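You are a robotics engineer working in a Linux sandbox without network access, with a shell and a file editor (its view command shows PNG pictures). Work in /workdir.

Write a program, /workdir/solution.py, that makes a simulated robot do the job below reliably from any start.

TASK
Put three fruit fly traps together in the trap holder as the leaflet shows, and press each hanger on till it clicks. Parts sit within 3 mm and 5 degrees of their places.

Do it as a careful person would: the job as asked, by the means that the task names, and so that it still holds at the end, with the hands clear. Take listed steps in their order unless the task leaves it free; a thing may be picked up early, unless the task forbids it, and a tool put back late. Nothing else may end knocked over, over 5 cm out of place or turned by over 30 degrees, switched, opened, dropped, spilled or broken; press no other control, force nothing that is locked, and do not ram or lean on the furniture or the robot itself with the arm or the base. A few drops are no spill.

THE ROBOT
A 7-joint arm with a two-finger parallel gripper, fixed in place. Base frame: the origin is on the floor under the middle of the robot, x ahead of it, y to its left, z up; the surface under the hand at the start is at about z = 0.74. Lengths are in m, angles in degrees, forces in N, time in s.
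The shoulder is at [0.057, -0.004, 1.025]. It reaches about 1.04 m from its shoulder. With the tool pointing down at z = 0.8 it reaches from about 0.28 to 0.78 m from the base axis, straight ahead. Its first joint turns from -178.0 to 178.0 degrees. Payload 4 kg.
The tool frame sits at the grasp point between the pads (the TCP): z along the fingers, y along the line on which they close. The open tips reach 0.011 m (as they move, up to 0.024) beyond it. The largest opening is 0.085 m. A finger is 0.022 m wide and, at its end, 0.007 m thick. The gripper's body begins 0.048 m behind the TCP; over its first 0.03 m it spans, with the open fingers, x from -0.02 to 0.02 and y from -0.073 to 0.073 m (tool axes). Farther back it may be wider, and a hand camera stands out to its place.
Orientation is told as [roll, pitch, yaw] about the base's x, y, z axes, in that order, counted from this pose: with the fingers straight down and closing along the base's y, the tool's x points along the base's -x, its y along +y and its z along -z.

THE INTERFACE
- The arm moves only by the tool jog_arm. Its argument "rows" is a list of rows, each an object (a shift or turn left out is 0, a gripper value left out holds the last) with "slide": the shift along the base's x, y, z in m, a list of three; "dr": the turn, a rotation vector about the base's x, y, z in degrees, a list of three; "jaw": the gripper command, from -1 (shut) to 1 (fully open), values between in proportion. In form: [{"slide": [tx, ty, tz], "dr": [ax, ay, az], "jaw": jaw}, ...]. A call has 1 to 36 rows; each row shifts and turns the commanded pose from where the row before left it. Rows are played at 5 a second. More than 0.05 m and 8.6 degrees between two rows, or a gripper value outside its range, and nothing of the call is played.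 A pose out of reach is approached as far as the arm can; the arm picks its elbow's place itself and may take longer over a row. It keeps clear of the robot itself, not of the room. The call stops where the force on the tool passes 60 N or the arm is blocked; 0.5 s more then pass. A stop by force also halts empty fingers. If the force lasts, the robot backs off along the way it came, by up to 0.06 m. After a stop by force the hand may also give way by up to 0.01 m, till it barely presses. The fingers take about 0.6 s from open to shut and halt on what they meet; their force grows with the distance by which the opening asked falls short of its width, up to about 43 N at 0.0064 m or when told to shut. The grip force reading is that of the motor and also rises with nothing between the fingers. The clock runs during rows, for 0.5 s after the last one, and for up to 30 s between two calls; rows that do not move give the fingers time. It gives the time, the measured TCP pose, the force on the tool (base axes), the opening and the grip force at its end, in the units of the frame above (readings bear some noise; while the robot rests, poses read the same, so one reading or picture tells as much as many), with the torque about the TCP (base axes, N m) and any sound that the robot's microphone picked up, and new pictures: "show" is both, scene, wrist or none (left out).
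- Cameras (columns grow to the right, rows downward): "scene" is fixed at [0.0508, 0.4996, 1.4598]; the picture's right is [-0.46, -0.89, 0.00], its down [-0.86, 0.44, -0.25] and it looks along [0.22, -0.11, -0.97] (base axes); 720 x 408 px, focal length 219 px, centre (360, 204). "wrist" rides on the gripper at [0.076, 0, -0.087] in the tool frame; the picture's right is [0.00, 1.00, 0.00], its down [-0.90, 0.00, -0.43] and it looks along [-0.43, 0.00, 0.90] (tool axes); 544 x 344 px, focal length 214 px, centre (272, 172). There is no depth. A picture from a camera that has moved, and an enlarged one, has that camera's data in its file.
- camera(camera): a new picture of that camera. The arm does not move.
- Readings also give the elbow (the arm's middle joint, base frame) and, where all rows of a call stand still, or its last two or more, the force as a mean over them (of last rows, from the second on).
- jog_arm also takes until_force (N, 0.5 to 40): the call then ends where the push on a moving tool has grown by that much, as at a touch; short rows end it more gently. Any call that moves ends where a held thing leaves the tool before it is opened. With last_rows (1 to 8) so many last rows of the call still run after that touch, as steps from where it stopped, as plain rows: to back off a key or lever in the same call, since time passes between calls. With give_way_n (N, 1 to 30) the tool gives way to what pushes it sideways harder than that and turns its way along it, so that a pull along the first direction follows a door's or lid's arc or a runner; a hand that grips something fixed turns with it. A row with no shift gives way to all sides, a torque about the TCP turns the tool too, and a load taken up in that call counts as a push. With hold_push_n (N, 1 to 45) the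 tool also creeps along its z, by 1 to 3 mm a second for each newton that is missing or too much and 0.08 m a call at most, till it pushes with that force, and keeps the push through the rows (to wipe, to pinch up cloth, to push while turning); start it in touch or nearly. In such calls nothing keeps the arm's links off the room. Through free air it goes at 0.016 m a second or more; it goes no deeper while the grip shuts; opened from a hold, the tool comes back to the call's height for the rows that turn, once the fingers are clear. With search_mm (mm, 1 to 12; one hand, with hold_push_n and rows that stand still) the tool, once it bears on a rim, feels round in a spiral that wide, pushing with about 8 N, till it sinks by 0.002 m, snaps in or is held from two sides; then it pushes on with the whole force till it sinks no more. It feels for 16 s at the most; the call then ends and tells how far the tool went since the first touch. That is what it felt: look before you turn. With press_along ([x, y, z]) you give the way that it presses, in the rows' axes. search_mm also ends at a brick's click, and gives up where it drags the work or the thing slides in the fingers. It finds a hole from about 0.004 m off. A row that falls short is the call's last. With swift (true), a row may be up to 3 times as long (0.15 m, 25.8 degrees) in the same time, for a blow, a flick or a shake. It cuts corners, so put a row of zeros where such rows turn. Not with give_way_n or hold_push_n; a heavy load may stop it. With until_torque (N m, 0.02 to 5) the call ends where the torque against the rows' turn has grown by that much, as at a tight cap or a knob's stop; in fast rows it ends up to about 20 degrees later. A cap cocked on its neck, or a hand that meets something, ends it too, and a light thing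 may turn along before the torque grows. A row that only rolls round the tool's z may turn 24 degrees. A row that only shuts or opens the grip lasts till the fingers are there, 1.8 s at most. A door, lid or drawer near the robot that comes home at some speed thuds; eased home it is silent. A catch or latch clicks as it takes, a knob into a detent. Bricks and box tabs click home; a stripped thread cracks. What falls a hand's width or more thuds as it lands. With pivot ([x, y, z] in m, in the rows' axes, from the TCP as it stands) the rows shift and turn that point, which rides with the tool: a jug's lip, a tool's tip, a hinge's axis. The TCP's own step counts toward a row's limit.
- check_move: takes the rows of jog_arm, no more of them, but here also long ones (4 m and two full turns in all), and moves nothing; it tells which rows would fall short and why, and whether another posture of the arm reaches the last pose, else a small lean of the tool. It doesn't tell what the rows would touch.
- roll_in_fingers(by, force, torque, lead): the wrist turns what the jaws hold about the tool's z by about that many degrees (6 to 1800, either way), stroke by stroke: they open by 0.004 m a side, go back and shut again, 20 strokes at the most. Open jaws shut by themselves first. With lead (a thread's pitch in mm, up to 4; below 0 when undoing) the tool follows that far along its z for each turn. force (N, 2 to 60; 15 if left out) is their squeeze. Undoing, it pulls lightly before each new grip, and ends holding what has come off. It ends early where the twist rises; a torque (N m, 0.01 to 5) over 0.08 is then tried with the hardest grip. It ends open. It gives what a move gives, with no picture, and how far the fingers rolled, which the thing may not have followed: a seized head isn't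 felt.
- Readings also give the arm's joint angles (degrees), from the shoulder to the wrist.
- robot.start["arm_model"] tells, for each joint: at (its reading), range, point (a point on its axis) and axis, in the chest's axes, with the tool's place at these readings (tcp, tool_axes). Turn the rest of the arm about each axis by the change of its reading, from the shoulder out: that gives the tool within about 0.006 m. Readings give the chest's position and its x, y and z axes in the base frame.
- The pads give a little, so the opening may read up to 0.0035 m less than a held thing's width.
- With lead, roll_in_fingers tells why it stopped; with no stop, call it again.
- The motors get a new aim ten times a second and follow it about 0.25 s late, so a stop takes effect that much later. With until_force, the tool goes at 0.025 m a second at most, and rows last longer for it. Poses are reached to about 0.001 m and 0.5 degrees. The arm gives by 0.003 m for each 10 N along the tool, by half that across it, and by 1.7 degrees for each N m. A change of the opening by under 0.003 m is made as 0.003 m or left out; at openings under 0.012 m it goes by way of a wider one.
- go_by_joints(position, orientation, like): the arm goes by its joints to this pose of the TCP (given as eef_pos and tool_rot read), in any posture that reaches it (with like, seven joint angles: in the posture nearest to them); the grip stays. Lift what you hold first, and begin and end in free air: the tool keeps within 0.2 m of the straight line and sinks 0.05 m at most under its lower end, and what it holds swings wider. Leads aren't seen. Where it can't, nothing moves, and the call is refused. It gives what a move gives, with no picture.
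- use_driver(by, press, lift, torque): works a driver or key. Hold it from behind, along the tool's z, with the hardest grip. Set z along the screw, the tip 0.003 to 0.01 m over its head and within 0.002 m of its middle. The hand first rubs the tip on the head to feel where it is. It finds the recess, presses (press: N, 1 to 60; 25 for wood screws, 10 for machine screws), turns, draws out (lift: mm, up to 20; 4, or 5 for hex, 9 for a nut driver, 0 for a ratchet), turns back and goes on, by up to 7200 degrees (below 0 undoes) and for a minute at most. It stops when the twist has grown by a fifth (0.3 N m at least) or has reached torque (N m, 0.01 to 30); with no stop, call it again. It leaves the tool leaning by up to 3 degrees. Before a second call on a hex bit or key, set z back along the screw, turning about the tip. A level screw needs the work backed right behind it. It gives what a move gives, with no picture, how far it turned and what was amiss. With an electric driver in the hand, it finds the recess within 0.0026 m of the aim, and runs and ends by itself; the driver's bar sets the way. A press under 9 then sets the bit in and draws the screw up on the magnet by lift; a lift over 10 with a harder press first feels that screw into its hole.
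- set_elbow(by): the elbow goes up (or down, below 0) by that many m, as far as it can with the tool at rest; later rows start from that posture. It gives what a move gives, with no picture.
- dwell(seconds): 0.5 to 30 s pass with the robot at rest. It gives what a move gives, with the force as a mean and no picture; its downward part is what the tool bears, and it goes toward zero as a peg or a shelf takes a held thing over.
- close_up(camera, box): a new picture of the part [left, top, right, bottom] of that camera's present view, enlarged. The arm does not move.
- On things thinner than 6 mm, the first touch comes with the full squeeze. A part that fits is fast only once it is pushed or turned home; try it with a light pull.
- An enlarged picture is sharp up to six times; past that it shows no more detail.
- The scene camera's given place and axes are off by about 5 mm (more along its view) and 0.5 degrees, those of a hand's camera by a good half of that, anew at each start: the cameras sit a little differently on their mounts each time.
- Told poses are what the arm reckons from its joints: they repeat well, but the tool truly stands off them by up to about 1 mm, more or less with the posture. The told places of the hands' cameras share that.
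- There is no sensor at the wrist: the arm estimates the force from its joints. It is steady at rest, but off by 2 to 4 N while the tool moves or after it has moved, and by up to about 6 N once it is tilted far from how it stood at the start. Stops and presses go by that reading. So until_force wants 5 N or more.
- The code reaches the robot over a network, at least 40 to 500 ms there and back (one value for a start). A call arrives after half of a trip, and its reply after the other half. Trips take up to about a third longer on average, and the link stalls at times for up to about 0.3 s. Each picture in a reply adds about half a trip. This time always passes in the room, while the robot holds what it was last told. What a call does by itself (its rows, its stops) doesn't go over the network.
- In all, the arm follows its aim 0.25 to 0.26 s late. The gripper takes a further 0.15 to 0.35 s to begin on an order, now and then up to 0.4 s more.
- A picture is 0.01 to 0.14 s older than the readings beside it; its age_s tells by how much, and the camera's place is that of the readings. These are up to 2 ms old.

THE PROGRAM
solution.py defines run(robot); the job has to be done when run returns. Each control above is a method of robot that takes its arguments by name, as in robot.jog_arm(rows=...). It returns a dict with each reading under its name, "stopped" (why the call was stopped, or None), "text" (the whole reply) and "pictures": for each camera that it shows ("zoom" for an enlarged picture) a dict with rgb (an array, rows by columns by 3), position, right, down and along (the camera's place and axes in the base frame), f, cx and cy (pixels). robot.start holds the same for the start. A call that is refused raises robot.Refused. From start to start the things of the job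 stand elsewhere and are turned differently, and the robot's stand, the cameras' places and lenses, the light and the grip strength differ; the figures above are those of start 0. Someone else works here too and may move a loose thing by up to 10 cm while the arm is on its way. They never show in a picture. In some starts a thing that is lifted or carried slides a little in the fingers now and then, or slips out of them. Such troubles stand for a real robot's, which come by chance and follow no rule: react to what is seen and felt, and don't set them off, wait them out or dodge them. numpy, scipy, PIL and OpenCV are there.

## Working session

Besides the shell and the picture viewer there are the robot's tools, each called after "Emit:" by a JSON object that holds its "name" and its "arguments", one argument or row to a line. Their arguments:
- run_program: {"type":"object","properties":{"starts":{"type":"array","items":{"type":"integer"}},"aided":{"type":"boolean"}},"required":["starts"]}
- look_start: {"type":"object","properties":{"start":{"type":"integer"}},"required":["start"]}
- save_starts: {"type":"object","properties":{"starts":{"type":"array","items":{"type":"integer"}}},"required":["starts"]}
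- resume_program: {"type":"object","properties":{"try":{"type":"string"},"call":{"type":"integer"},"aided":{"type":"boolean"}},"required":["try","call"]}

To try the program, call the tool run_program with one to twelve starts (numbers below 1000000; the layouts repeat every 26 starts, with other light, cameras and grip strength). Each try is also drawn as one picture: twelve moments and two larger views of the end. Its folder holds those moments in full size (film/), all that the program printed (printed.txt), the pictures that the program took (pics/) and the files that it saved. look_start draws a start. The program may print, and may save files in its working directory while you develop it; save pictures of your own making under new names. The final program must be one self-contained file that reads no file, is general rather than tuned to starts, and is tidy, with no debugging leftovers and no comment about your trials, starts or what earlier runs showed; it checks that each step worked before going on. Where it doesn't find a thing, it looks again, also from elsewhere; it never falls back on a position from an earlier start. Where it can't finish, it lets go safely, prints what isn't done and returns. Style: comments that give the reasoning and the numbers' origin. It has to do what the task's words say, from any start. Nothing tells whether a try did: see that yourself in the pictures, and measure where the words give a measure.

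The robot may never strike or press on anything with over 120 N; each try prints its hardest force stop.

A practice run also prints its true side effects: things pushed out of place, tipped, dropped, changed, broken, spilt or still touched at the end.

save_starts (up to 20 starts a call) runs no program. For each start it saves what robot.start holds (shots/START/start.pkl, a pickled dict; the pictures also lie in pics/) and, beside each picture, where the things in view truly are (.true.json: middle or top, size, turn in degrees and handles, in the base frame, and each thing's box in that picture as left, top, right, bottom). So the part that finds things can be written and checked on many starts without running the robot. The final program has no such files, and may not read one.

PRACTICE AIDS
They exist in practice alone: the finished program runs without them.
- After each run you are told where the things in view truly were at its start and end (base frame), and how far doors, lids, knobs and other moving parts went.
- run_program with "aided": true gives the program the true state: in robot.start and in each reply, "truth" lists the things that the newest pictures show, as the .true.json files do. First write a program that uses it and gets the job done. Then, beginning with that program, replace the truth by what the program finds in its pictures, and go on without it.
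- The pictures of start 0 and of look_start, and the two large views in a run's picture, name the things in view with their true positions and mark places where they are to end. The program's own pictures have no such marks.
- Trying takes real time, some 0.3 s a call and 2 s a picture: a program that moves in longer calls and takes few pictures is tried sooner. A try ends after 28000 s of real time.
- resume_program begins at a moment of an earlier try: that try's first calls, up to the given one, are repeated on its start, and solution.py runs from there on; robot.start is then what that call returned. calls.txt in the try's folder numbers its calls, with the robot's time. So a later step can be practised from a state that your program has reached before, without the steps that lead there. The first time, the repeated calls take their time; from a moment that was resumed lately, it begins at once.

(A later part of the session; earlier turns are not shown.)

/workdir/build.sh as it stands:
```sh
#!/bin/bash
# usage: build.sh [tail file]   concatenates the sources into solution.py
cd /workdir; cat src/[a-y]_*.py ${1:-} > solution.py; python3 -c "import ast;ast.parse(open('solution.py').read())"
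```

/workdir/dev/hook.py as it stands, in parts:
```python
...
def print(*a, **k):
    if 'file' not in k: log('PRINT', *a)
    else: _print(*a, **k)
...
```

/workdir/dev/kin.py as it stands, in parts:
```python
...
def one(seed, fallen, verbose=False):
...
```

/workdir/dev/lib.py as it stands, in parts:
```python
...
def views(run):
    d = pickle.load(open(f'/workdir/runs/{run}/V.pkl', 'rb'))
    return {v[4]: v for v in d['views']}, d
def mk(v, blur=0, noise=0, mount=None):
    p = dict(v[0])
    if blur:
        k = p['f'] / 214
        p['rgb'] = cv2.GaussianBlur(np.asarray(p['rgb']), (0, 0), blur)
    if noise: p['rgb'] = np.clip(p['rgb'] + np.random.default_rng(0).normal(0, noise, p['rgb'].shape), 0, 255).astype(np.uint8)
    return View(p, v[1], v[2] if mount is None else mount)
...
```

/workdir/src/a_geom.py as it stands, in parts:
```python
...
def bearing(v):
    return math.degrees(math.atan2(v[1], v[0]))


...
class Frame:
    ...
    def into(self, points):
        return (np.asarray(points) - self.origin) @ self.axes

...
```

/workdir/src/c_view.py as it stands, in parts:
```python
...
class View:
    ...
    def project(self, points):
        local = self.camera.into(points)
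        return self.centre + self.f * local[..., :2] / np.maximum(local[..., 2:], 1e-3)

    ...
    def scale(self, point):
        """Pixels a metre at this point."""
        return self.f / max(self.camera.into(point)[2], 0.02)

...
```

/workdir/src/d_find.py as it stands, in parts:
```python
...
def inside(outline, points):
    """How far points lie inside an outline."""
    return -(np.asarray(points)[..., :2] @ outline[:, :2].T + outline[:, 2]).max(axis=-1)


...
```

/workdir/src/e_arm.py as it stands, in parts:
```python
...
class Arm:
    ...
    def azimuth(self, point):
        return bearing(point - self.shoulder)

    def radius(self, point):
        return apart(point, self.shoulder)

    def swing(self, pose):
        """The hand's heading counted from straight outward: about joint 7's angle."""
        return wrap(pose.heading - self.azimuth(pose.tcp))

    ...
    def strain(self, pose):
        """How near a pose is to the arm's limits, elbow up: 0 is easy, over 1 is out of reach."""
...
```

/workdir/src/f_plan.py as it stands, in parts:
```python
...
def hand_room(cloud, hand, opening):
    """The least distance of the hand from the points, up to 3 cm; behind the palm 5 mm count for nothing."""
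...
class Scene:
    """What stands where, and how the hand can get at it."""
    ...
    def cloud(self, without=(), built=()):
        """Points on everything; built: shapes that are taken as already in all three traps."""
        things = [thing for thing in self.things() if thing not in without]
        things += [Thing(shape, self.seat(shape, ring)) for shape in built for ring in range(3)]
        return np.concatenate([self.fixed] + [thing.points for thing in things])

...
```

```bash
cd /workdir && pkill -f kin.py; grep -E "hanger|PRINT" runs/024_start3/log.txt | cut -c1-210; echo; grep -E "hanger|PRINT|stop=" runs/024_start4/log.txt | cut -c1-210
```

```text
[78]   v14 identify hanger q0.68 at[19.8  2.9] err[-1.1  0.5  0.4] tilt 90.0/90 yaw 76.2/167.0
[83]   v15 identify hanger q0.69 at[5.1 6.9] err[-1.4  1.1  0.4] tilt 89.9/90 yaw 86.8/174.0
[558]   v61 identify hanger q0.66 at[ 7.  -9.2] err[-1.1  0.7  0.5] tilt 90.0/90 yaw -120.4/-30.0
[558]   confirm hanger True moved[ 0.6 -0.3 -0. ] err[-1.1  0.7  0.5] tilt 90.0/90 yaw -120.3/-30.0
[558] #214 grip hanger at[ 7.  -9.2  1.1] tilt90 c1.00 p90 tw90 pl14 h17.5 i5 take(sw12 l15 r-0) leave(sw-46 l-15) to[  6.9 -14.9   1.1] tilt90
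[576]   v62 gauge hanger found [0.82, 0.77] moved[-0.6  0.4  0.9] 1.5deg o33.1 g41.6 err[-2.8  0.7 -0.8] tilt 89.6/89 yaw 179.3/1.0
[621]   v63 identify hanger q0.79 at[  8.4 -15.8] err[-0.5  0.3 -0.6] tilt 90.0/90 yaw 0.7/1.0
[621]   confirm hanger True moved[ 4.2 -1.6 -0.1] err[-0.5  0.3 -0.6] tilt 90.0/90 yaw 0.7/1.0
[621] #228 grip hanger at[  8.4 -15.8   1.1] tilt90 c1.54 p-40 tw0 pl14 h6.5 i2 take(sw45 l50 r0) leave(sw41 l-40) to[ -4.  -22.    0.4] tilt0
[637]   v64 gauge hanger found [0.78, 0.56] moved[-0.9  0.1  1.4] 1.2deg o22.8 g41.9 err[-0.1 -1.8  0.2] tilt 1.4/0 yaw 60.6/59.0
[648]   v65 identify hanger q0.73 at[ -4.7 -22.2] err[-1.7  0.1  0.5] tilt 0.0/0 yaw 53.4/58.0
[648]   confirm hanger True moved[-6.4  3.9 -0. ] err[-1.7  0.1  0.5] tilt 0.0/0 yaw 53.4/58.0
[648] #240 grip hanger at[ -4.7 -22.2   1.5] tilt0 c1.00 p10 tw0 pl14 h3.5 i0 take(sw-10 l10 r0) leave(sw71 l10) to[-12.5   0.   13. ] tilt0
[666]   v66 gauge hanger found [0.91, 0.91] moved[-0.6 -0.1  1. ] 0.3deg o22.8 g41.9 err[ 0.1 -0.3 -0.5] tilt 0.4/0 yaw 137.1/140.0
[687]   v68 admit hanger found 0.94 moved[ 0.4 -0.2 -1. ] err[-0.7 -0.4 -0.5] tilt 0.0/0 yaw -44.9/138.0
[723]   v69 identify hanger q0.77 at[19.8  2.8] err[-1.5  0.8  0.4] tilt 90.0/90 yaw -103.7/167.0
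[723]   confirm hanger True moved[-0.5  0.3 -0.1] err[-1.6  0.8  0.3] tilt 90.0/90 yaw -96.9/167.0
[723] #266 grip hanger at[19.8  2.8  1.1] tilt90 c1.11 p-90 tw0 pl14 h4.5 i5 take(sw-48 l0 r0) leave(sw-26 l0) to[31.1 -2.9  1.1] tilt90
[739]   v70 gauge hanger found [0.81, 0.91] moved[-5.4 -0.1  6.2] 1.7deg o22.8 g41.5 err[-6.5  0.7 -6.1] tilt 88.4/90 yaw -165.0/94.0
[783]   v71 identify hanger q0.79 at[30.4 -3.5] err[-1.2  0.9 -0.7] tilt 90.0/90 yaw 89.8/90.0
[783]   confirm hanger True moved[ 6.3  0.1 -0.2] err[-1.2  0.9 -0.7] tilt 90.0/90 yaw 89.8/90.0
[789]   v72 identify hanger q0.76 at[30.4 -3.5] err[-0.9  1.1 -0.7] tilt 90.0/90 yaw 89.9/90.0
[789]   confirm hanger True moved[0.3 0.2 0. ] err[-0.9  1.1 -0.7] tilt 90.0/90 yaw 89.9/90.0
[789] #282 grip hanger at[30.4 -3.5  1.1] tilt90 c1.56 p-40 tw0 pl14 h6.5 i2 take(sw-27 l50 r0) leave(sw-57 l-40) to[ 24.  -16.    0.4] tilt0
[808]   v73 gauge hanger found [0.92, 0.65] moved[-0.7 -0.1  1.4] 0.2deg o22.3 g42.2 err[-2.2  1.7 -0.2] tilt 0.1/0 yaw 146.5/-20.0
[821]   v74 identify hanger q0.80 at[ 24.2 -16. ] err[-0.2  1.2  0.4] tilt 0.0/0 yaw 162.3/-19.0
[821]   confirm hanger True moved[ 1.4 -0.8 -0.1] err[-0.2  1.2  0.4] tilt 0.0/0 yaw 162.3/-19.0
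[821] #296 grip hanger at[ 24.2 -16.    1.5] tilt0 c0.55 p0 tw0 pl14 h2.5 i0 take(sw-46 l0 r0) leave(sw-98 l0) to[ 0.1  0.  13. ] tilt0
[839]   v75 gauge hanger found [0.76, 0.51] moved[-0.8 -0.2  0.6] 0.2deg o22.8 g42.1 err[-1.1  1.8 -0.6] tilt 0.4/0 yaw 136.4/-46.0
[859]   v77 admit hanger found 0.93 moved[-0.3  0.2 -1. ] err[-1.3  0.7 -0.5] tilt 0.0/0 yaw -43.2/-47.0
[859] PRINT Leaving a step undone, since the hand cannot get at a hanger.
[897] PRINT Trap 3 is not done: it lacks its hanger.

[69]   v12 identify hanger q0.70 at[-1.7 -6.9] err[-0.8 -0.4  0.6] tilt 90.1/90 yaw 40.2/-140.0
[69]   confirm hanger True moved[-0.4 -0.7  0.3] err[-0.8 -0.4  0.6] tilt 90.1/90 yaw 40.2/-140.0
[69] #25 grip hanger at[-1.7 -6.9  1.2] tilt90 c1.21 p90 tw90 pl14 h17.5 i9 take(sw-6 l-0 r0) leave(sw41 l0) to[-38.  -23.5   1.1] tilt90
[89]   v13 gauge hanger found [0.77, 0.76] moved[-0.5 -0.6 -0.3] 0.7deg o34.0 g33.1 err[-0.2 -1.5  0.2] tilt 90.3/92 yaw 136.4/-42.0
[111]   v14 identify hanger q0.63 at[13.3  6.7] err[-1.2 -0.6  0.5] tilt 90.0/90 yaw 38.8/-51.0
[111]   confirm hanger True moved[-0.6 -0.6 -0.1] err[-1.2 -0.6  0.5] tilt 90.0/90 yaw 38.8/-51.0
[111] #37 grip hanger at[13.3  6.7  1.1] tilt90 c1.34 p90 tw90 pl14 h17.5 i4 take(sw7 l0 r-0) leave(sw7 l-15) to[ 40.9 -20.9   1.1] tilt90
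[129]   v15 gauge hanger found [0.75, 0.69] moved[-0.4  0.8  0.3] 0.6deg o33.7 g33.6 err[-1.6 -0.1  0.1] tilt 90.1/90 yaw 179.1/0.0
[543]   v61 identify hanger q0.78 at[-38.1 -22.1] err[-0.4 -1.   0.5] tilt 90.0/90 yaw 135.0/-45.0
[543]   confirm hanger True moved[-0.9  0.1  0. ] err[-0.4 -1.   0.5] tilt 90.0/90 yaw 135.0/-45.0
[543] #233 grip hanger at[-38.1 -22.1   1.2] tilt90 c1.56 p50 tw0 pl14 h7.5 i2 take(sw-48 l-40 r0) leave(sw-44 l50) to[-40.  -12.    0.4] tilt0
[562]   v62 gauge hanger found [0.86, 0.52] moved[-1.2 -0.  -0.4] 0.5deg o22.8 g33.5 err[-0.2 -0.6 -1. ] tilt 1.0/1 yaw 83.2/-103.0
[576]   v63 identify hanger q0.80 at[-39.5 -11.9] err[-0.  -1.2  0.4] tilt 0.0/0 yaw 78.8/-102.0
[576]   confirm hanger True moved[ 4.3 -3.3 -0.1] err[-0.  -1.2  0.4] tilt 0.0/0 yaw 78.8/-102.0
[576] #247 grip hanger at[-39.5 -11.9   1.5] tilt0 c0.53 p0 tw0 pl14 h2.5 i0 take(sw-9 l0 r0) leave(sw77 l0) to[-12.5   0.   13. ] tilt0
[592]   v64 gauge hanger found [0.97, 0.94] moved[-0.9  0.1  0.4] 0.1deg o22.8 g34.2 err[ 1.  -0.5 -0.9] tilt 0.4/0 yaw 133.5/-46.0
[604]   #264 n2 stop=None at[-12.4   0.2  15.7] F[ 0.   0.4 16.5] o22.8 snap
[610]   v66 admit hanger found 0.97 moved[-0.   0.4 -0.6] err[ 0.6 -1.3 -0.1] tilt 0.0/0 yaw -45.7/-45.0
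[621]   v67 identify hanger q0.80 at[ 42.4 -21.8] err[-0.  -1.  -0.5] tilt 90.0/90 yaw 0.3/0.0
[621]   confirm hanger True moved[ 4.6 -1.2 -0.1] err[-0.  -1.  -0.5] tilt 90.0/90 yaw 0.3/0.0
[621] #271 grip hanger at[ 42.4 -21.8   1.1] tilt90 c1.65 p-40 tw0 pl14 h6.5 i2 take(sw98 l50 r0) leave(sw45 l-40) to[ 34.  -22.    0.4] tilt0
[638]   v68 gauge hanger found [0.76, 0.63] moved[ 0.4 -0.  -0.2] 0.2deg o22.8 g33.5 err[-1.2 -1.4  0.5] tilt 0.3/0 yaw 15.4/9.0
[648]   v69 identify hanger q0.85 at[ 34. -22.] err[-1.6 -0.1  0.4] tilt 0.0/0 yaw 10.3/8.0
[648]   confirm hanger True moved[-0.3  0.1 -0.1] err[-1.6 -0.1  0.4] tilt 0.0/0 yaw 10.3/8.0
[648] #284 grip hanger at[ 34.  -22.    1.5] tilt0 c0.54 p0 tw0 pl14 h2.5 i0 take(sw11 l0 r0) leave(sw90 l0) to[-0. -0. 13.] tilt0
[665]   v70 gauge hanger found [0.95, 0.93] moved[-0.5  0.1  0.5] 0.1deg o22.8 g33.8 err[ 0.7 -1.6 -1. ] tilt 0.4/0 yaw 133.6/133.0
[676]   #301 n2 stop=None at[ 0.1  0.1 15.6] F[-1.2 -0.2 17.2] o22.8 snap
[682]   v72 admit hanger found 0.97 moved[ 0.5 -0.4 -0.3] err[ 0.5 -0.6  0.2] tilt 0.0/0 yaw -46.4/135.0
[693]   v73 identify hanger q0.81 at[  2.8 -22.8] err[-0.3 -0.9  0.5] tilt 90.0/90 yaw -31.3/-123.0
[693]   confirm hanger True moved[-0.2 -0.9 -0. ] err[-0.3 -0.9  0.5] tilt 90.0/90 yaw -31.3/-123.0
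[693] #307 grip hanger at[  2.8 -22.8   1.1] tilt90 c0.32 p-90 tw0 pl14 h6.5 i9 take(sw17 l0 r0) leave(sw47 l0) to[  0.9 -16.9   1.1] tilt90
[708]   #312 n10 stop=stopped in row 9: the held thing left the tool; the commande at[  1.4 -17.4   6.3] F[0.6 1.3 0.1] o0.0 
[710] PRINT Looking again, since a free move ended early: stopped in row 9: the held thing left the tool; the commanded pose is now the measured one.
[757]   v80 identify hanger q0.72 at[  2.5 -16.3] err[ 0.1  0.1 -0.5] tilt 90.1/90 yaw -3.2/-3.0
[768]   v81 identify hanger q0.83 at[  2.5 -16.4] err[ 0.  -0.6 -0.6] tilt 90.0/90 yaw -3.2/-3.0
[768]   confirm hanger True moved[-0.1 -0.7 -0.1] err[ 0.  -0.6 -0.6] tilt 90.0/90 yaw -3.2/-3.0
[768] #332 grip hanger at[  2.5 -16.4   1.1] tilt90 c1.62 p-40 tw0 pl14 h6.5 i2 take(sw47 l50 r0) leave(sw40 l-40) to[-12.  -20.    0.4] tilt0
[777]   #336 n6 stop=stopped in row 6: the held thing left the tool; the commande at[  3.  -17.    5.1] F[ 2.3  2.9 -1.3] o0.0 
[779] PRINT Looking again, since a free move ended early: stopped in row 6: the held thing left the tool; the commanded pose is now the measured one.
[833]   v88 identify hanger q0.42 at[  1.6 -18.4] err[-11.8  19.    1.5] tilt 89.9/113 yaw -152.8/23.0
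[836]   v89 identify hanger q0.55 at[  3.1 -18.8] err[-1.8  2.8  1.5] tilt 90.0/113 yaw 41.7/23.0
[841]   v90 identify hanger q0.22 at[60.9 11.4] err[ 508.5 -349.7 -135.5] tilt 90.0/0 yaw -135.0/135.0
[846]   v91 identify hanger q0.51 at[  3.9 -18.8] err[ 3.8 -2.8  1.5] tilt 90.0/113 yaw -135.7/23.0
[851]   v92 identify hanger q0.36 at[11.8  5.2] err[ 117.1  -48.4 -135.5] tilt 90.1/0 yaw -66.7/135.0
[855]   v93 admit hanger found 0.50 moved[ 0.  -0.4  0.3] err[ 87.8 -89.3   0.8] tilt 0.0/0 yaw -45.4/135.0
[876]   v94-97 LOCATE hanger place[338.3 231.4 757.5] q0.72 at[  3.4 -18.9   1.1] okTrue err[-0.2  0.1  0.3] tilt 114.1/113 yaw 22.8/23.0 cpu68
[913]   v98 confirm hanger found 0.83 moved[ 0.9 -1.  -0.3] err[ 0.7 -0.9  0. ] tilt 114.1/113 yaw 22.6/23.0
[913]   confirm hanger True moved[ 0.9 -1.  -0.3] err[ 0.7 -0.9  0. ] tilt 114.1/113 yaw 22.6/23.0
[913] #377 grip hanger at[  3.5 -18.9   1.1] tilt114 c2.81 p-50 tw0 pl14 h10.5 i2 take(sw92 l64 r0) leave(sw55 l-50) to[-12.  -18.    0.4] tilt0
[929]   v99 gauge hanger found [0.81, 0.59] moved[-0.6  0.4  1.6] 1.5deg o22.8 g34.0 err[ 1.  -1.3  0.6] tilt 1.8/2 yaw 64.7/63.0
[940]   v100 identify hanger q0.81 at[-12.  -18.3] err[-0.7 -0.5  0.4] tilt 0.0/0 yaw 64.0/64.0
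[940]   confirm hanger True moved[-2.7 -2.2 -0.1] err[-0.7 -0.5  0.4] tilt 0.0/0 yaw 64.0/64.0
[940] #390 grip hanger at[-12.  -18.3   1.5] tilt0 c0.52 p0 tw0 pl14 h2.5 i0 take(sw1 l0 r0) leave(sw-77 l0) to[12.5 -0.1 13. ] tilt0
[957]   v101 gauge hanger found [0.94, 0.9] moved[-0.5  0.1 -0. ] 0.2deg o22.8 g33.5 err[-0.4  0.6 -0. ] tilt 0.4/0 yaw -44.3/-44.0
[968]   #408 n2 stop=None at[12.5  0.1 15.6] F[-2.5 -1.1 16.4] o22.8 snap
[974]   v103 admit hanger found 0.95 moved[-0.1 -0.3 -0.6] err[-1.3  0.9 -0.1] tilt 0.0/0 yaw -43.2/-45.0
[979] PRINT All three traps are together, and each hanger has clicked.
```

```bash
cd /workdir && for s in 11 2 31 32 36 52 60 8; do echo == $s; grep -B4 -A4 "straighten" runs/024_start$s/log.txt | grep -E "admit|straighten|gauge|pressed" | cut -c1-190; done
```

```text
== 11
[535]   pressed: clicked True sank 4.2 F-0.8
[539]   v63 admit hanger found 0.96 moved[ 0.6  0.2 -0.8] err[ 0.2 -0.7 -0.3] tilt 0.0/0 yaw 121.3/120.0
[539] #244 straighten (0, "its hanger's eye does not lie along the holder")
[548]   v64 gauge hanger found [0.97, 0.97] moved[-0.4  0.   0.5] 0.3deg o22.8 g24.5 err[ 0.3 -0.8 -0.1] tilt 0.2/0 yaw 120.9/120.0
[555]   v65 admit hanger found 0.97 moved[ 0.4 -0.4 -0.5] err[ 1.  -0.3 -0. ] tilt 0.0/0 yaw -47.2/134.0
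== 2
[796]   pressed: clicked True sank 4.3 F3.1
[800]   v84 admit hanger found 0.97 moved[ 0.7  0.1 -0.7] err[ 0.2 -0.7 -0.2] tilt 0.0/0 yaw 122.3/-59.0
[800] #323 straighten (0, "its hanger's eye does not lie along the holder")
[810]   v85 gauge hanger found [0.97, 0.8] moved[-0.3  0.1  1. ] 0.2deg o22.9 g26.7 err[ 0.2 -0.6 -0.3] tilt 0.2/0 yaw 121.2/-59.0
[817]   v86 admit hanger found 0.97 moved[ 0.2 -0.6 -0.8] err[-0.3 -0.4 -0.3] tilt 0.0/0 yaw -47.0/-45.0
== 31
[693]   pressed: clicked True sank 3.7 F-0.7
[697]   v78 admit hanger found 0.94 moved[ 0.3 -0.1 -0.6] err[ 0.3 -1.1 -0.1] tilt 0.0/0 yaw -46.2/135.0
[697] #306 straighten (1, 'it stands off the middle of its ring')
[706]   v79 gauge hanger found [0.95, 0.93] moved[-0.1 -0.7  0.5] 0.3deg o22.8 g35.9 err[ 0.7 -1.2  0.3] tilt 0.3/0 yaw -46.1/135.0
[711]   v80 admit hanger found 0.96 moved[ 0.4  0.1 -0.6] err[ 0.4 -0.8 -0.1] tilt 0.0/0 yaw -45.5/137.0
[819]   pressed: clicked True sank 3.6 F-1.2
[823]   v88 admit hanger found 0.97 moved[ 0.3 -0.1 -0.8] err[ 1.  -1.1 -0.3] tilt 0.0/0 yaw -45.2/137.0
[823] #366 straighten (2, 'it stands off the middle of its ring')
[831]   v89 gauge hanger found [0.9, 0.9] moved[-0.3 -0.7  0.6] 0.2deg o22.8 g35.7 err[ 0.7 -1.9  0.2] tilt 0.3/0 yaw -44.6/137.0
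[837]   v90 admit hanger found 0.97 moved[ 0.1 -0.4 -1. ] err[ 0.7 -1.3 -0.5] tilt 0.0/0 yaw -45.5/136.0
== 32
[911]   pressed: clicked True sank 3.2 F1.1
[916]   v80 admit hanger found 0.95 moved[ 0.3 -0.2 -1. ] err[-0.2  0.1 -0.5] tilt 0.0/0 yaw -88.4/-91.0
[916] #345 straighten (2, 'it stands off the middle of its ring')
[927]   v81 gauge hanger found [0.87, 0.84] moved[-0.2 -0.2  0.4] 0.3deg o22.7 g29.0 err[0.7 0.1 0.3] tilt 0.2/0 yaw -89.9/-91.0
[934]   v82 admit hanger found 0.92 moved[-0.3  0.7 -0.8] err[ 0.2  0.  -0.3] tilt 0.0/0 yaw -88.3/-91.0
== 36
[926]   pressed: clicked True sank 3.4 F3.4
[930]   v89 admit hanger found 0.96 moved[ 0.6  0.1 -0.6] err[ 0.1 -1.2 -0.1] tilt 0.0/0 yaw -89.8/-91.0
[930] #384 straighten (2, 'it stands off the middle of its ring')
[941]   v90 gauge hanger found [0.92, 0.89] moved[-0.8  0.5  0.4] 0.1deg o22.8 g36.8 err[-0.  -0.5 -0.1] tilt 0.1/0 yaw -90.4/-91.0
[947]   v91 admit hanger found 0.97 moved[ 0.1 -0.1 -0.8] err[-0.4 -0.4 -0.3] tilt 0.0/0 yaw -90.1/-90.0
== 52
[958]   pressed: clicked True sank 3.7 F1.8
[962]   v95 admit hanger found 0.94 moved[-0.2  0.4 -0.7] err[-0.5 -0.9 -0.2] tilt 0.0/0 yaw -42.0/136.0
[962] #410 straighten (2, "its hanger's eye does not lie along the holder")
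[971]   v96 gauge hanger found [0.85, 0.79] moved[-0.1  0.4  0.7] 0.3deg o22.7 g40.9 err[ 0.1 -0.4 -0.2] tilt 0.3/0 yaw -42.9/136.0
[977]   v97 admit hanger found 0.94 moved[-0.9  0.4 -0.7] err[-0.2 -0.9 -0.2] tilt 0.0/0 yaw -44.8/134.0
== 60
[737]   pressed: clicked True sank 3.6 F0.3
[742]   v77 admit hanger found 0.89 moved[ 0.6  0.8 -1.2] err[ 0.3 -0.4 -0.7] tilt 0.0/0 yaw -15.3/152.0
[742] #281 straighten (0, 'it stands off the middle of its ring')
[752]   v78 gauge hanger found [0.76, 0.69] moved[-0.3 -0.2  0.8] 0.4deg o22.4 g23.5 err[ 0.6 -0.4 -0.6] tilt 0.3/0 yaw -16.5/152.0
[760]   v79 admit hanger found 0.92 moved[ 0.   0.1 -1.4] err[ 0.8 -0.1 -0.9] tilt 0.0/0 yaw 124.1/123.0
[760] #290 straighten (0, "its hanger's eye does not lie along the holder")
[770]   v80 gauge hanger found [0.92, 0.89] moved[-0.2 -0.1  0.7] 0.4deg o22.7 g23.7 err[ 0.2 -1.1 -0.6] tilt 0.4/0 yaw 124.4/123.0
[777]   v81 admit hanger found 0.95 moved[-0.1  0.3 -1.3] err[ 0.7 -0.9 -0.8] tilt 0.0/0 yaw -48.3/134.0
[777] #299 straighten (0, "its hanger's eye does not lie along the holder")
[787]   v82 gauge hanger found [0.89, 0.89] moved[-0.4 -0.2  0.7] 0.5deg o22.7 g23.3 err[ 0.8 -0.9 -0.4] tilt 0.4/0 yaw -47.9/134.0
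[794]   v83 admit hanger found 0.95 moved[-0.3 -0.2 -1.2] err[ 0.5 -0.4 -0.7] tilt 0.0/0 yaw -46.3/136.0
== 8
[701]   pressed: clicked True sank 4.3 F1.1
[705]   v71 admit hanger found 0.96 moved[-0.5  0.2 -0.2] err[-0.5  1.   0.3] tilt 0.0/0 yaw -48.3/-52.0
[705] #297 straighten (1, "its hanger's eye does not lie along the holder")
[715]   v72 gauge hanger found [0.88, 0.79] moved[-0.   0.1  0.2] 0.2deg o22.9 g33.9 err[-0.5  0.8  0.4] tilt 0.1/0 yaw -50.9/-52.0
[721]   v73 admit hanger found 0.95 moved[-0.1  0.4 -0.4] err[-1.1  0.2  0.1] tilt 0.0/0 yaw -45.6/-46.0
```

```bash
cd /workdir && cat > dev/u10.py <<'EOF'
from lib import *
from PIL import Image
ims=[]
for run, n in (('024_start3',68),('024_start3',77),('024_start60',77),('024_start60',75),('024_start8',71),('024_start8',69),('024_start11',63),('024_start11',61)):
    V,d=views(run); v=mk(V[n]); T=[t for t in V[n][3] if 'hanger' in t['name'] and t['centre'][2]>.8]
    t=min(T,key=lambda t: np.linalg.norm(v.project(np.array(t['centre']))-v.size/2))
    c=v.project(np.array(t['centre'])+[0,0,.006]).astype(int)
    im=np.asarray(Image.open(f'../runs/{run}/o{n:03d}.jpg'))[max(0,c[1]-70):c[1]+70, c[0]-70:c[0]+70]
    im=np.clip((im/255.)**.6*255,0,255).astype(np.uint8)
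    ims.append(cv2.resize(im,(420,420),interpolation=cv2.INTER_CUBIC)); print(run,n,t['yaw'],v.scale(np.array(t['centre']))/1e3, bearing(v.tool.axes[:,0]))
Image.fromarray(np.vstack([np.hstack(ims[:4]),np.hstack(ims[4:])])).save('../m1.png')
EOF
cd dev; python3 u10.py; cd ..; for s in 11 2 60 8; do grep -B7 -m1 "straighten" runs/024_start$s/log.txt | grep -E "confirm|grip|gauge" | cut -c1-200; done
```

```text
[504] #222 grip hanger at[ 25.8 -22.    1.5] tilt0 c0.49 p0 tw0 pl14 h2.5 i0 take(sw48 l0 r0) leave(sw74 l0) to[-12.5   0.   13. ] tilt0
[521]   v61 gauge hanger found [0.85, 0.83] moved[-1.  -0.   0.1] 0.2deg o22.8 g25.2 err[ 0.2 -0.6 -0.3] tilt 0.4/0 yaw 131.5/117.0
[763] #300 grip hanger at[-29.9 -18.    1.5] tilt0 c0.54 p0 tw0 pl14 h2.5 i0 take(sw89 l0 r0) leave(sw74 l0) to[-12.5   0.   13. ] tilt0
[780]   v82 gauge hanger found [0.82, 0.85] moved[-0.8  0.1  0.4] 0.2deg o22.5 g26.9 err[-0.3  0.1 -0.9] tilt 0.1/0 yaw -46.2/-60.0
[704] #260 grip hanger at[-24.2 -24.2   1.5] tilt0 c0.49 p0 tw0 pl14 h2.5 i0 take(sw69 l0 r0) leave(sw68 l0) to[-12.4   0.   13. ] tilt0
[721]   v75 gauge hanger found [0.78, 0.8] moved[-1.3 -0.1  0.1] 0.3deg o22.7 g24.2 err[ 0.5 -0.6 -1.1] tilt 0.5/0 yaw 136.7/153.0
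[667] #275 grip hanger at[40.  -8.   1.5] tilt0 c0.59 p0 tw0 pl14 h2.5 i0 take(sw-82 l0 r0) leave(sw-100 l0) to[ 0. -0. 13.] tilt0
[686]   v69 gauge hanger found [0.52, 0.77] moved[0.3 0.1 9.4] 2.6deg o22.4 g34.3 err[-1.7  1.1 -1.4] tilt 2.1/0 yaw 130.3/-56.0
```

View /workdir/m1.png

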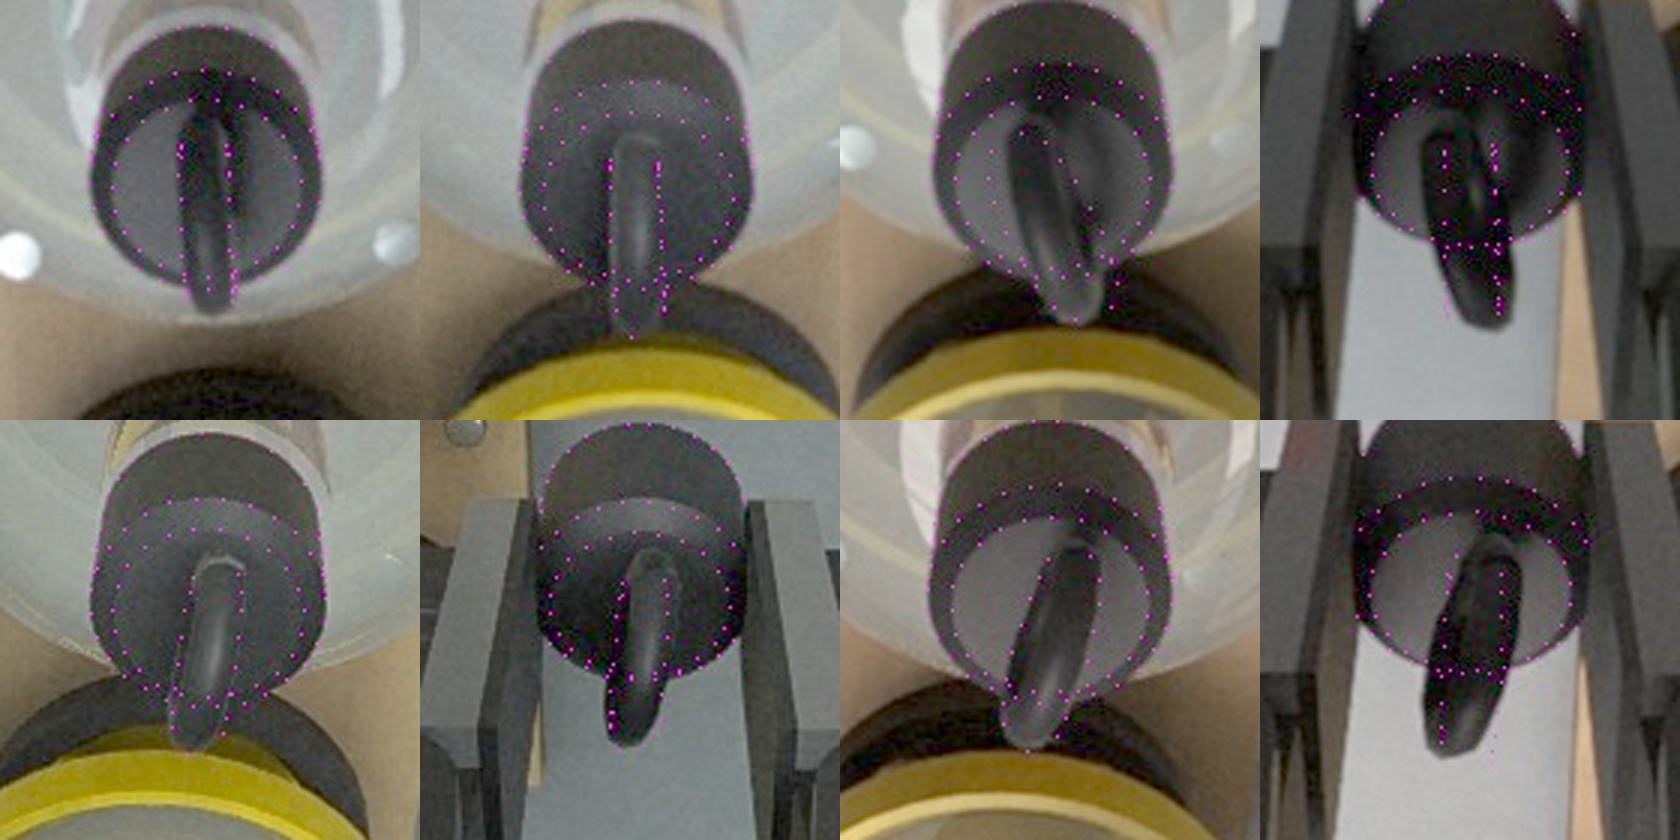

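```bash
cd /workdir && ./build.sh && grep -h "dome.*tilt \(9\|1\)[0-9][0-9]*\.[0-9]/" runs/*/log.txt | grep -v "/0" | cut -c1-150 | head; grep -h -A8 "left the tool; the command " runs/024_start2/log.txt | cut -c1-170; cd dev; cat > u11.py <<'EOF'
from kin import *
_route = Scene.route; seen = []
def route(self, goal, opening, held=None):
    w = _route(self, goal, opening, held)
    if w is None and len(seen) < 2:
        seen.append(1); a = self.arm
        D = lambda p: f'r{a.radius(p.tcp):.2f} az{a.azimuth(p.tcp):.0f} z{p.tcp[2]:.3f} sw{a.swing(p):.0f} l{p.lean:.0f} ro{p.roll:.0f} at{self.holder.into(p.tcp)[:2] * 100} strain{a.strain(p):.2f} room{hand_room(self.cloud(), p.frame, opening) * 1e3:.0f} edge{inside(self.outline, p.tcp):.3f}'
        print('NOWAY', held and held.shape.name, D(a.aim), '->', D(goal), [x.name for x in traceback.extract_stack()][-6:-1], file=sys.stderr)
    return w
Scene.route = route
one(int(sys.argv[1]), float(sys.argv[2]))
EOF
export OMP_NUM_THREADS=1 OPENBLAS_NUM_THREADS=1; (python3 u11.py 22 0; python3 u11.py 35 0) 2>&1 | cut -c1-400 & python3 u11.py 120 0.15 2>&1 | cut -c1-400; wait
```

```text
[637]   #252 n28 stop=stopped in row 15: the held thing left the tool; the command at[ 22.9 -11.3  11.2] F[-0.7  1.   0.8] o0.0 
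[641] PRINT Looking again, since a free move ended early: stopped in row 15: the held thing left the tool; the commanded pose is now the measured one.
[641] #252 free_hand holding False o0.0
[643] #253 survey
[686]   v74 identify dome q0.62 at[ 30.9 -11.5] err[-1.1 -0.3  0.3] tilt 0.0/0
[686] #268 surveyed; missing []
[693]   v75 identify dome q0.57 at[ 30.9 -11.4] err[-1.  -0.3  0.2] tilt 0.0/0
[693]   confirm dome True moved[ 0.   0.  -0.3] err[-1.  -0.3  0. ] tilt 0.0/0
[693] #271 grip dome at[ 30.9 -11.4   2.8] tilt0 c0.33 p0 tw0 pl14 h62.5 i0 take(sw58 l0 r0) leave(sw52 l0) to[12.5  0.   5.1] tilt0
NOWAY bowl r0.83 az28 z0.894 sw9 l30 ro0 at[28.25 19.27] strain0.02 room30 edge0.202 -> r0.60 az37 z0.909 sw8 l30 ro0 at[12.5  -0.71] strain0.00 room30 edge0.283 ['persist', 'build', 'add', 'fit', 'travel']
NOWAY bowl r0.83 az28 z0.894 sw9 l30 ro0 at[28.25 19.27] strain0.02 room30 edge0.202 -> r0.60 az37 z0.909 sw8 l30 ro0 at[12.5  -0.71] strain0.00 room30 edge0.283 ['persist', 'build', 'add', 'fit', 'travel']
22 FAIL grips 21 mishaps 8 maxcost 2.4 t559 cpu49 strain0.86  Looking again, since no free way was found. | Looking again, since no free way was found. | Looking again, since no free way was found. | Looking again, since no free way was found. | Looking again, since no free way was found. | Looking again, since no free way was found. | Looking again, since no 
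    left [('dome', [-43.9, 2.5], 0, 45, 0.79), ('cage', [-20.1, -9.5], 0, 45, 0.56), ('plug', [28.8, -14.1], 0, 45, 0.52), ('hanger', [-4.0, 9.6], 90, -31, 0.7), ('bowl', [28.3, 20.0], 0, 80, 0.84)] leaflet [ 1.  17.5]
NOWAY bowl r0.83 az27 z0.893 sw5 l40 ro0 at[30.4  18.35] strain0.00 room30 edge0.211 -> r0.59 az37 z0.908 sw8 l40 ro0 at[12.5  -1.48] strain0.00 room30 edge0.275 ['persist', 'build', 'add', 'fit', 'travel']
NOWAY bowl r0.83 az27 z0.893 sw5 l40 ro0 at[30.4  18.35] strain0.00 room30 edge0.211 -> r0.83 az27 z0.908 sw5 l40 ro0 at[30.39 18.35] strain0.00 room30 edge0.212 ['do', 'persist', 'free_hand', 'set_down', 'travel']
35 FAIL grips 13 mishaps 8 maxcost 2.0 t388 cpu14 strain0.86  Looking again, since no free way was found. | Looking again, since no further bowl was found. | Looking again, since no further bowl was found. | Looking again, since no further bowl was found. | Looking again, since no further bowl was found. | Looking again, since no further bowl was found. | Look
    left [('dome', [31.6, 1.9], 0, 45, 0.68), ('cage', [8.6, -22.8], 0, 45, 0.38), ('plug', [-44.8, -15.8], 0, 45, 0.66), ('hanger', [-15.9, -15.5], 90, -13, 0.49)] leaflet [ 4.  13.5]
NOWAY None r0.40 az9 z1.078 sw171 l-0 ro-0 at[ 23.21 -22.63] strain1.28 room30 edge0.064 -> r0.51 az36 z0.818 sw33 l-37 ro0 at[ 7.72 -4.78] strain0.00 room26 edge0.242 ['persist', 'make_room', 'shift', 'take', 'travel']
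NOWAY None r0.40 az9 z1.078 sw171 l-0 ro-0 at[ 23.21 -22.63] strain1.28 room30 edge0.064 -> r0.51 az36 z0.818 sw-147 l37 ro0 at[ 7.72 -4.78] strain0.67 room26 edge0.242 ['persist', 'make_room', 'shift', 'take', 'travel']
120 FAIL grips 17 mishaps 8 maxcost 1.6 t508 cpu188 strain0.73  Looking again, since no free way was found. | Looking again, since no free way was found. | Looking again, since no free way was found. | Looking again, since no free way was found. | Looking again, since no free way was found. | Looking again, since no free way was found. | Looking again, since no 
    left [('dome', [11.1, -12.3], 127, 114, 0.45), ('hanger', [2.4, 8.3], 90, -71, 0.64)] leaflet [ 9.5 15.5]
```

```bash
cd /workdir && grep -B7 -A12 "did not get down" runs/024_start52/log.txt | cut -c1-200; echo; grep -B3 -A8 "as it lies" runs/024_start36/log.txt | cut -c1-200;  grep -B4 -A3 "#344" runs/024_start36/log.txt | cut -c1-200; echo; grep -B3 -A6 "did not close" runs/024_start31/log.txt | cut -c1-200; echo; grep -B5 -A30 "#328" runs/024_start60/log.txt | cut -c1-200
```

```text
[756]   v77 gauge hanger found [0.75, 0.55] moved[-0.9  0.7 -0.4] 1.9deg o23.2 g40.5 err[-19.3  -0.   -0.7] tilt 90.1/90 yaw 86.2/88.0
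[771]   v78 identify hanger q0.58 at[40.8 -3.4] err[-7.2 -1.8  6.5] tilt 0.0/90 yaw 16.7/91.0
[771]   confirm hanger True moved[ 0.9 -0.8 -0. ] err[-18.   -1.6   0.5] tilt 90.0/90 yaw 93.1/91.0
[771] #330 grip hanger at[40.1 -4.   1.1] tilt90 c1.58 p-40 tw0 pl14 h6.5 i2 take(sw-16 l50 r0) leave(sw-68 l-40) to[ 42.  -14.    0.4] tilt0
[782]   route z0.79 r0.62>0.62>0.56>0.56 z0.81 cpu0.0
[788]   v79 gauge hanger found [0.63, 0.6] moved[ 0.8 -0.2  0.2] 0.9deg o22.7 g40.8 err[ 0.   0.8 18.7] tilt 0.7/180 yaw 120.7/-28.0
[790]   #339 n5 stop=stopped in row 4: the force on the tool changed by as much a at[ 43.4 -14.3   4.2] F[ 2.9 -1.2  0.7] o22.7 
[791] PRINT Looking again, since the hanger did not get down to the table.
[791] #339 free_hand holding True o22.7
[791]   route z0.80 r0.56>0.56>0.62>0.62 z0.81 cpu0.1
[798]   v80 gauge hanger found [0.38, 0.5] moved[ 3.5  0.2 -2.9] 8.7deg o22.7 g40.6 err[-18.5  -1.7   1. ] tilt 98.6/90 yaw -2.9/91.0
[806] #346 survey
[859]   v87 identify hanger q0.70 at[40.6 -3. ] err[-0.2 -0.8 -0.5] tilt 90.0/90 yaw 89.9/90.0
[859] #361 surveyed; missing []
[867]   v88 identify hanger q0.76 at[40.6 -2.9] err[ 0.1 -0.8 -0.6] tilt 90.0/90 yaw 90.3/90.0
[867]   confirm hanger True moved[ 0.3 -0.1 -0. ] err[ 0.1 -0.8 -0.6] tilt 90.0/90 yaw 90.3/90.0
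[867] #363 grip hanger at[40.6 -2.9  1.1] tilt90 c0.44 p90 tw0 pl14 h6.5 i9 take(sw-16 l0 r0) leave(sw-107 l0) to[38.9 -2.9  1.1] tilt90
[879]   route z0.79 r0.63>0.63>0.63>0.63 z0.81 cpu0.0
[883]   v89 gauge hanger found [0.75, 0.7] moved[-0.7  0.1  0.3] 1.0deg o22.7 g40.4 err[ 0.1 -0.  -0.5] tilt 89.9/90 yaw -0.7/0.0
[894]   v90 identify hanger q0.80 at[39.9 -4.2] err[-0.6 -0.4  0. ] tilt 90.0/90 yaw 0.5/1.0

[543]   v59 gauge hanger found [0.58, 0.7] moved[6.2 0.5 4.4] 14.1deg o22.8 g36.5 err[ 1.9  3.7 -3.5] tilt 14.2/1 yaw 62.9/-158.0
[557]   v60 identify hanger q0.69 at[29.5 -5.1] err[-0.3 -0.8 -0.6] tilt 89.7/90 yaw 135.0/139.0
[557]   confirm hanger True moved[-1.1 -6.8 11.3] err[-0.3 -0.8 -0.6] tilt 89.7/90 yaw 135.0/139.0
[557] PRINT Looking again, since the hand cannot get at the hanger as it lies.
[557] #225 free_hand holding False o37.2
[557] #225 survey
[587] #243 surveyed; missing []
[622]   v67 identify hanger q0.72 at[29.5 -5.1] err[-0.2 -0.4 -0.6] tilt 89.8/90 yaw 138.4/139.0
[622]   confirm hanger True moved[-1.3  1.1 -0. ] err[-0.1 -0.5 -0.6] tilt 89.8/90 yaw 138.4/139.0
[622] #245 grip hanger at[29.5 -5.1  1.1] tilt90 c2.14 p-50 tw0 pl14 h10.5 i2 take(sw-94 l40 r0) leave(sw-63 l-50) to[ 26.  -12.    0.4] tilt0
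[634]   route z0.79 r0.55>0.55>0.48>0.48 z0.81 cpu0.0
[640]   v68 gauge hanger found [0.88, 0.8] moved[ 0.5  0.2 -0.2] 0.5deg o22.8 g36.2 err[ 0.2 -0.3 -0.7] tilt 0.8/1 yaw 90.6/-121.0
[829]   confirm hanger True moved[-0.3 -0.4 -0.1] err[ 0.8 -0.7 -0.6] tilt 89.9/90 yaw -117.1/64.0
[829] #336 grip hanger at[2.8 6.6 1.1] tilt90 c1.29 p-90 tw0 pl14 h0.5 i5 take(sw-18 l-0 r0) leave(sw-61 l0) to[ 13.5 -16.    1.1] tilt90
[845]   route z0.92 r0.57>0.57>0.37>0.37 z0.81 cpu0.6
[852]   v83 gauge hanger found [0.79, 0.68] moved[-0.5  0.4 -0.5] 0.9deg o22.3 g36.8 err[-0.5 -0.3  0.2] tilt 89.6/90 yaw 176.4/-1.0
[853]   #344 n5 stop=stopped in row 5: the force on the tool changed by as much a at[ 13.5 -15.9   3. ] F[ 2.3 -1.2  1.5] o22.3 
[864]   v84 identify hanger q0.79 at[ 12.  -16.3] err[-0.1 -0.1 -0.6] tilt 90.0/90 yaw -179.7/2.0
[864]   confirm hanger True moved[-2.7  0.2 -0.1] err[-0.1 -0.1 -0.6] tilt 90.0/90 yaw -179.7/2.0
[864] #348 grip hanger at[ 12.  -16.3   1.1] tilt90 c1.58 p-40 tw0 pl14 h6.5 i2 take(sw-63 l50 r0) leave(sw-50 l-40) to[ 18.  -20.    0.4] tilt0

[341]   v43 identify plug q0.89 at[-38.2  -6.2] err[-0.1 -0.5  0. ] tilt 0.0/0
[341]   confirm plug True moved[-0.5 -1.5  0. ] err[-0.1 -0.5  0. ] tilt 0.0/0
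[341] #149 grip plug at[-38.2  -6.2   1.6] tilt0 c0.38 p0 tw0 pl14 h16.5 i0 take(sw-26 l0 r0) leave(sw-22 l0) to[12.6  0.   6.7] tilt0
[353] PRINT Looking again, since the jaws did not close on the plug as they should.
[353] #154 free_hand holding False o47.6
[353] #154 survey
[393]   v50 identify plug q0.88 at[-44.1  -1.6] err[ 0.1 -0.  -0. ] tilt 0.0/0
[393] #169 surveyed; missing []
[398]   v51 identify plug q0.85 at[-44.1  -1.7] err[-0.8 -0.5  0. ] tilt 0.0/0
[398]   confirm plug True moved[-0.9 -0.5  0. ] err[-0.8 -0.5  0. ] tilt 0.0/0

[825]   v85 gauge hanger found [0.86, 0.58] moved[-1.  -0.2  1.4] 0.1deg o22.4 g23.6 err[-0.9  1.1 -0. ] tilt 0.3/0 yaw 144.5/-33.0
[836]   v86 identify hanger q0.83 at[ 36.1 -12. ] err[0.  0.6 0.4] tilt 0.0/0 yaw 148.7/-33.0
[836]   confirm hanger True moved[ 0.9 -0.7 -0.1] err[0.  0.6 0.4] tilt 0.0/0 yaw 148.7/-33.0
[836] #323 grip hanger at[ 36.1 -12.    1.5] tilt0 c0.55 p0 tw0 pl14 h2.5 i0 take(sw-44 l0 r0) leave(sw-100 l0) to[ 0.   0.1 13. ] tilt0
[847]   route z0.79 r0.50>0.40>0.40>0.48 z0.92 cpu0.2
[847]   #328 n28 stop=stopped in row 16: the held thing left the tool; the command at[  8.8 -14.4   5.1] F[ 1.8 -0.3  0.7] o0.0 
[851] PRINT Looking again, since a free move ended early: stopped in row 16: the held thing left the tool; the commanded pose is now the measured one.
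[851] #328 free_hand holding False o0.0
[853] #329 survey
[902]   v93 identify hanger q0.62 at[ 12.  -13.4] err[-0.  -0.2 -0.6] tilt 90.0/90 yaw -56.7/124.0
[902] #344 surveyed; missing []
[922]   v94 identify hanger q0.76 at[-13.7 -13. ] err[0.3 0.1 0.3] tilt 89.8/90 yaw -53.8/10.0
[922]   confirm hanger True moved[-0.6 -0.5 -0.1] err[0.3 0.1 0.3] tilt 89.8/90 yaw -53.8/10.0
[922] #347 grip hanger at[-13.7 -13.    1.1] tilt90 c0.44 p90 tw0 pl14 h6.5 i9 take(sw-66 l0 r0) leave(sw59 l0) to[-12.5 -16.    1.1] tilt90
[937]   route z0.79 r0.47>0.47>0.45>0.45 z0.81 cpu0.0
[945]   v95 gauge hanger found [0.92, 0.76] moved[-1.1 -0.2  0.8] 0.7deg o22.7 g23.6 err[ 0.2 -0.6 -2.1] tilt 90.3/90 yaw 19.0/38.0
[961]   v96 identify hanger q0.77 at[-14.1 -15.8] err[ 0.3 -0.3 -0.7] tilt 90.0/90 yaw -134.9/46.0
[961]   confirm hanger True moved[ 0.6  2.7 -0.2] err[ 0.3 -0.3 -0.7] tilt 90.0/90 yaw -134.9/46.0
[961] #360 grip hanger at[-14.1 -15.8   1.1] tilt90 c1.58 p50 tw0 pl14 h7.5 i2 take(sw58 l-40 r0) leave(sw51 l50) to[-20.  -20.    0.4] tilt0
[973]   route z0.79 r0.46>0.46>0.44>0.44 z0.81 cpu0.0
[982]   v97 gauge hanger found [0.8, 0.41] moved[-0.5  0.1 -0.2] 1.4deg o22.4 g23.8 err[-1.2 -0.3 -0.2] tilt 1.3/0 yaw 139.8/-33.0
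[996]   v98 identify hanger q0.76 at[-20.1 -20. ] err[-0.3 -0.   0.4] tilt 0.0/0 yaw 143.1/-35.0
[996]   confirm hanger True moved[-0.7  0.3 -0.1] err[-0.3 -0.   0.4] tilt 0.0/0 yaw 143.1/-35.0
[996] #374 grip hanger at[-20.1 -20.    1.5] tilt0 c0.51 p0 tw0 pl14 h2.5 i0 take(sw57 l-0 r-0) leave(sw80 l0) to[ 0.   0.1 13. ] tilt0
[1007]   route z0.79 r0.45>0.40>0.40>0.48 z0.92 cpu0.1
[1012]   v99 gauge hanger found [0.88, 0.87] moved[-1.3 -0.2  0.7] 0.2deg o22.7 g23.5 err[ 0.1 -0.7 -1.6] tilt 0.5/0 yaw 135.8/-43.0
[1012]   v100 fit stem found 0.93 moved[ 0.5  1.  -0. ] err[-0.5 -0.   0.5] tilt 0.0/0
[1026]   #391 n2 stop=None at[-0.1  0.2 15.6] F[-1.5 -2.9 16.7] o22.7 snap
[1029]   pressed: clicked True sank 4.0 F1.2
[1033]   v101 admit hanger found 0.92 moved[ 0.5 -0.1 -0.7] err[ 0.5 -0.1 -0.2] tilt 0.0/0 yaw -46.7/-43.0
[1048]   v102 identify hanger q0.69 at[ 12.1 -13.4] err[-0.2 -0.7 -0.6] tilt 90.0/90 yaw -55.3/124.0
[1048]   confirm hanger True moved[-0.4 -0.2 -0. ] err[-0.3 -0.5 -0.6] tilt 90.1/90 yaw -55.9/124.0
[1048] #398 grip hanger at[ 12.  -13.4   1.1] tilt90 c0.71 p90 tw-90 pl14 h17.5 i9 take(sw82 l-0 r-0) leave(sw3 l0) to[ 13.5 -16.    1.1] tilt90
[1063]   route z0.79 r0.41>0.41>0.38>0.38 z0.81 cpu0.0
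[1069]   v103 gauge hanger found [0.74, 0.65] moved[-1.4 -0.8  0.6] 0.4deg o33.5 g23.7 err[-1.2 -1.3 -1.1] tilt 89.8/90 yaw -134.7/44.0
[1088]   v104 identify hanger q0.69 at[ 11.9 -16.1] err[ 0.5  0.6 -0.6] tilt 90.0/90 yaw -135.9/44.0
[1088]   confirm hanger True moved[-1.3  0.2 -0.1] err[ 0.5  0.6 -0.6] tilt 90.0/90 yaw -135.9/44.0
[1088] #413 grip hanger at[ 11.9 -16.1   1.1] tilt90 c1.63 p-40 tw0 pl14 h6.5 i2 take(sw-89 l50 r0) leave(sw-53 l-40) to[ 26.  -12.    0.4] tilt0
```

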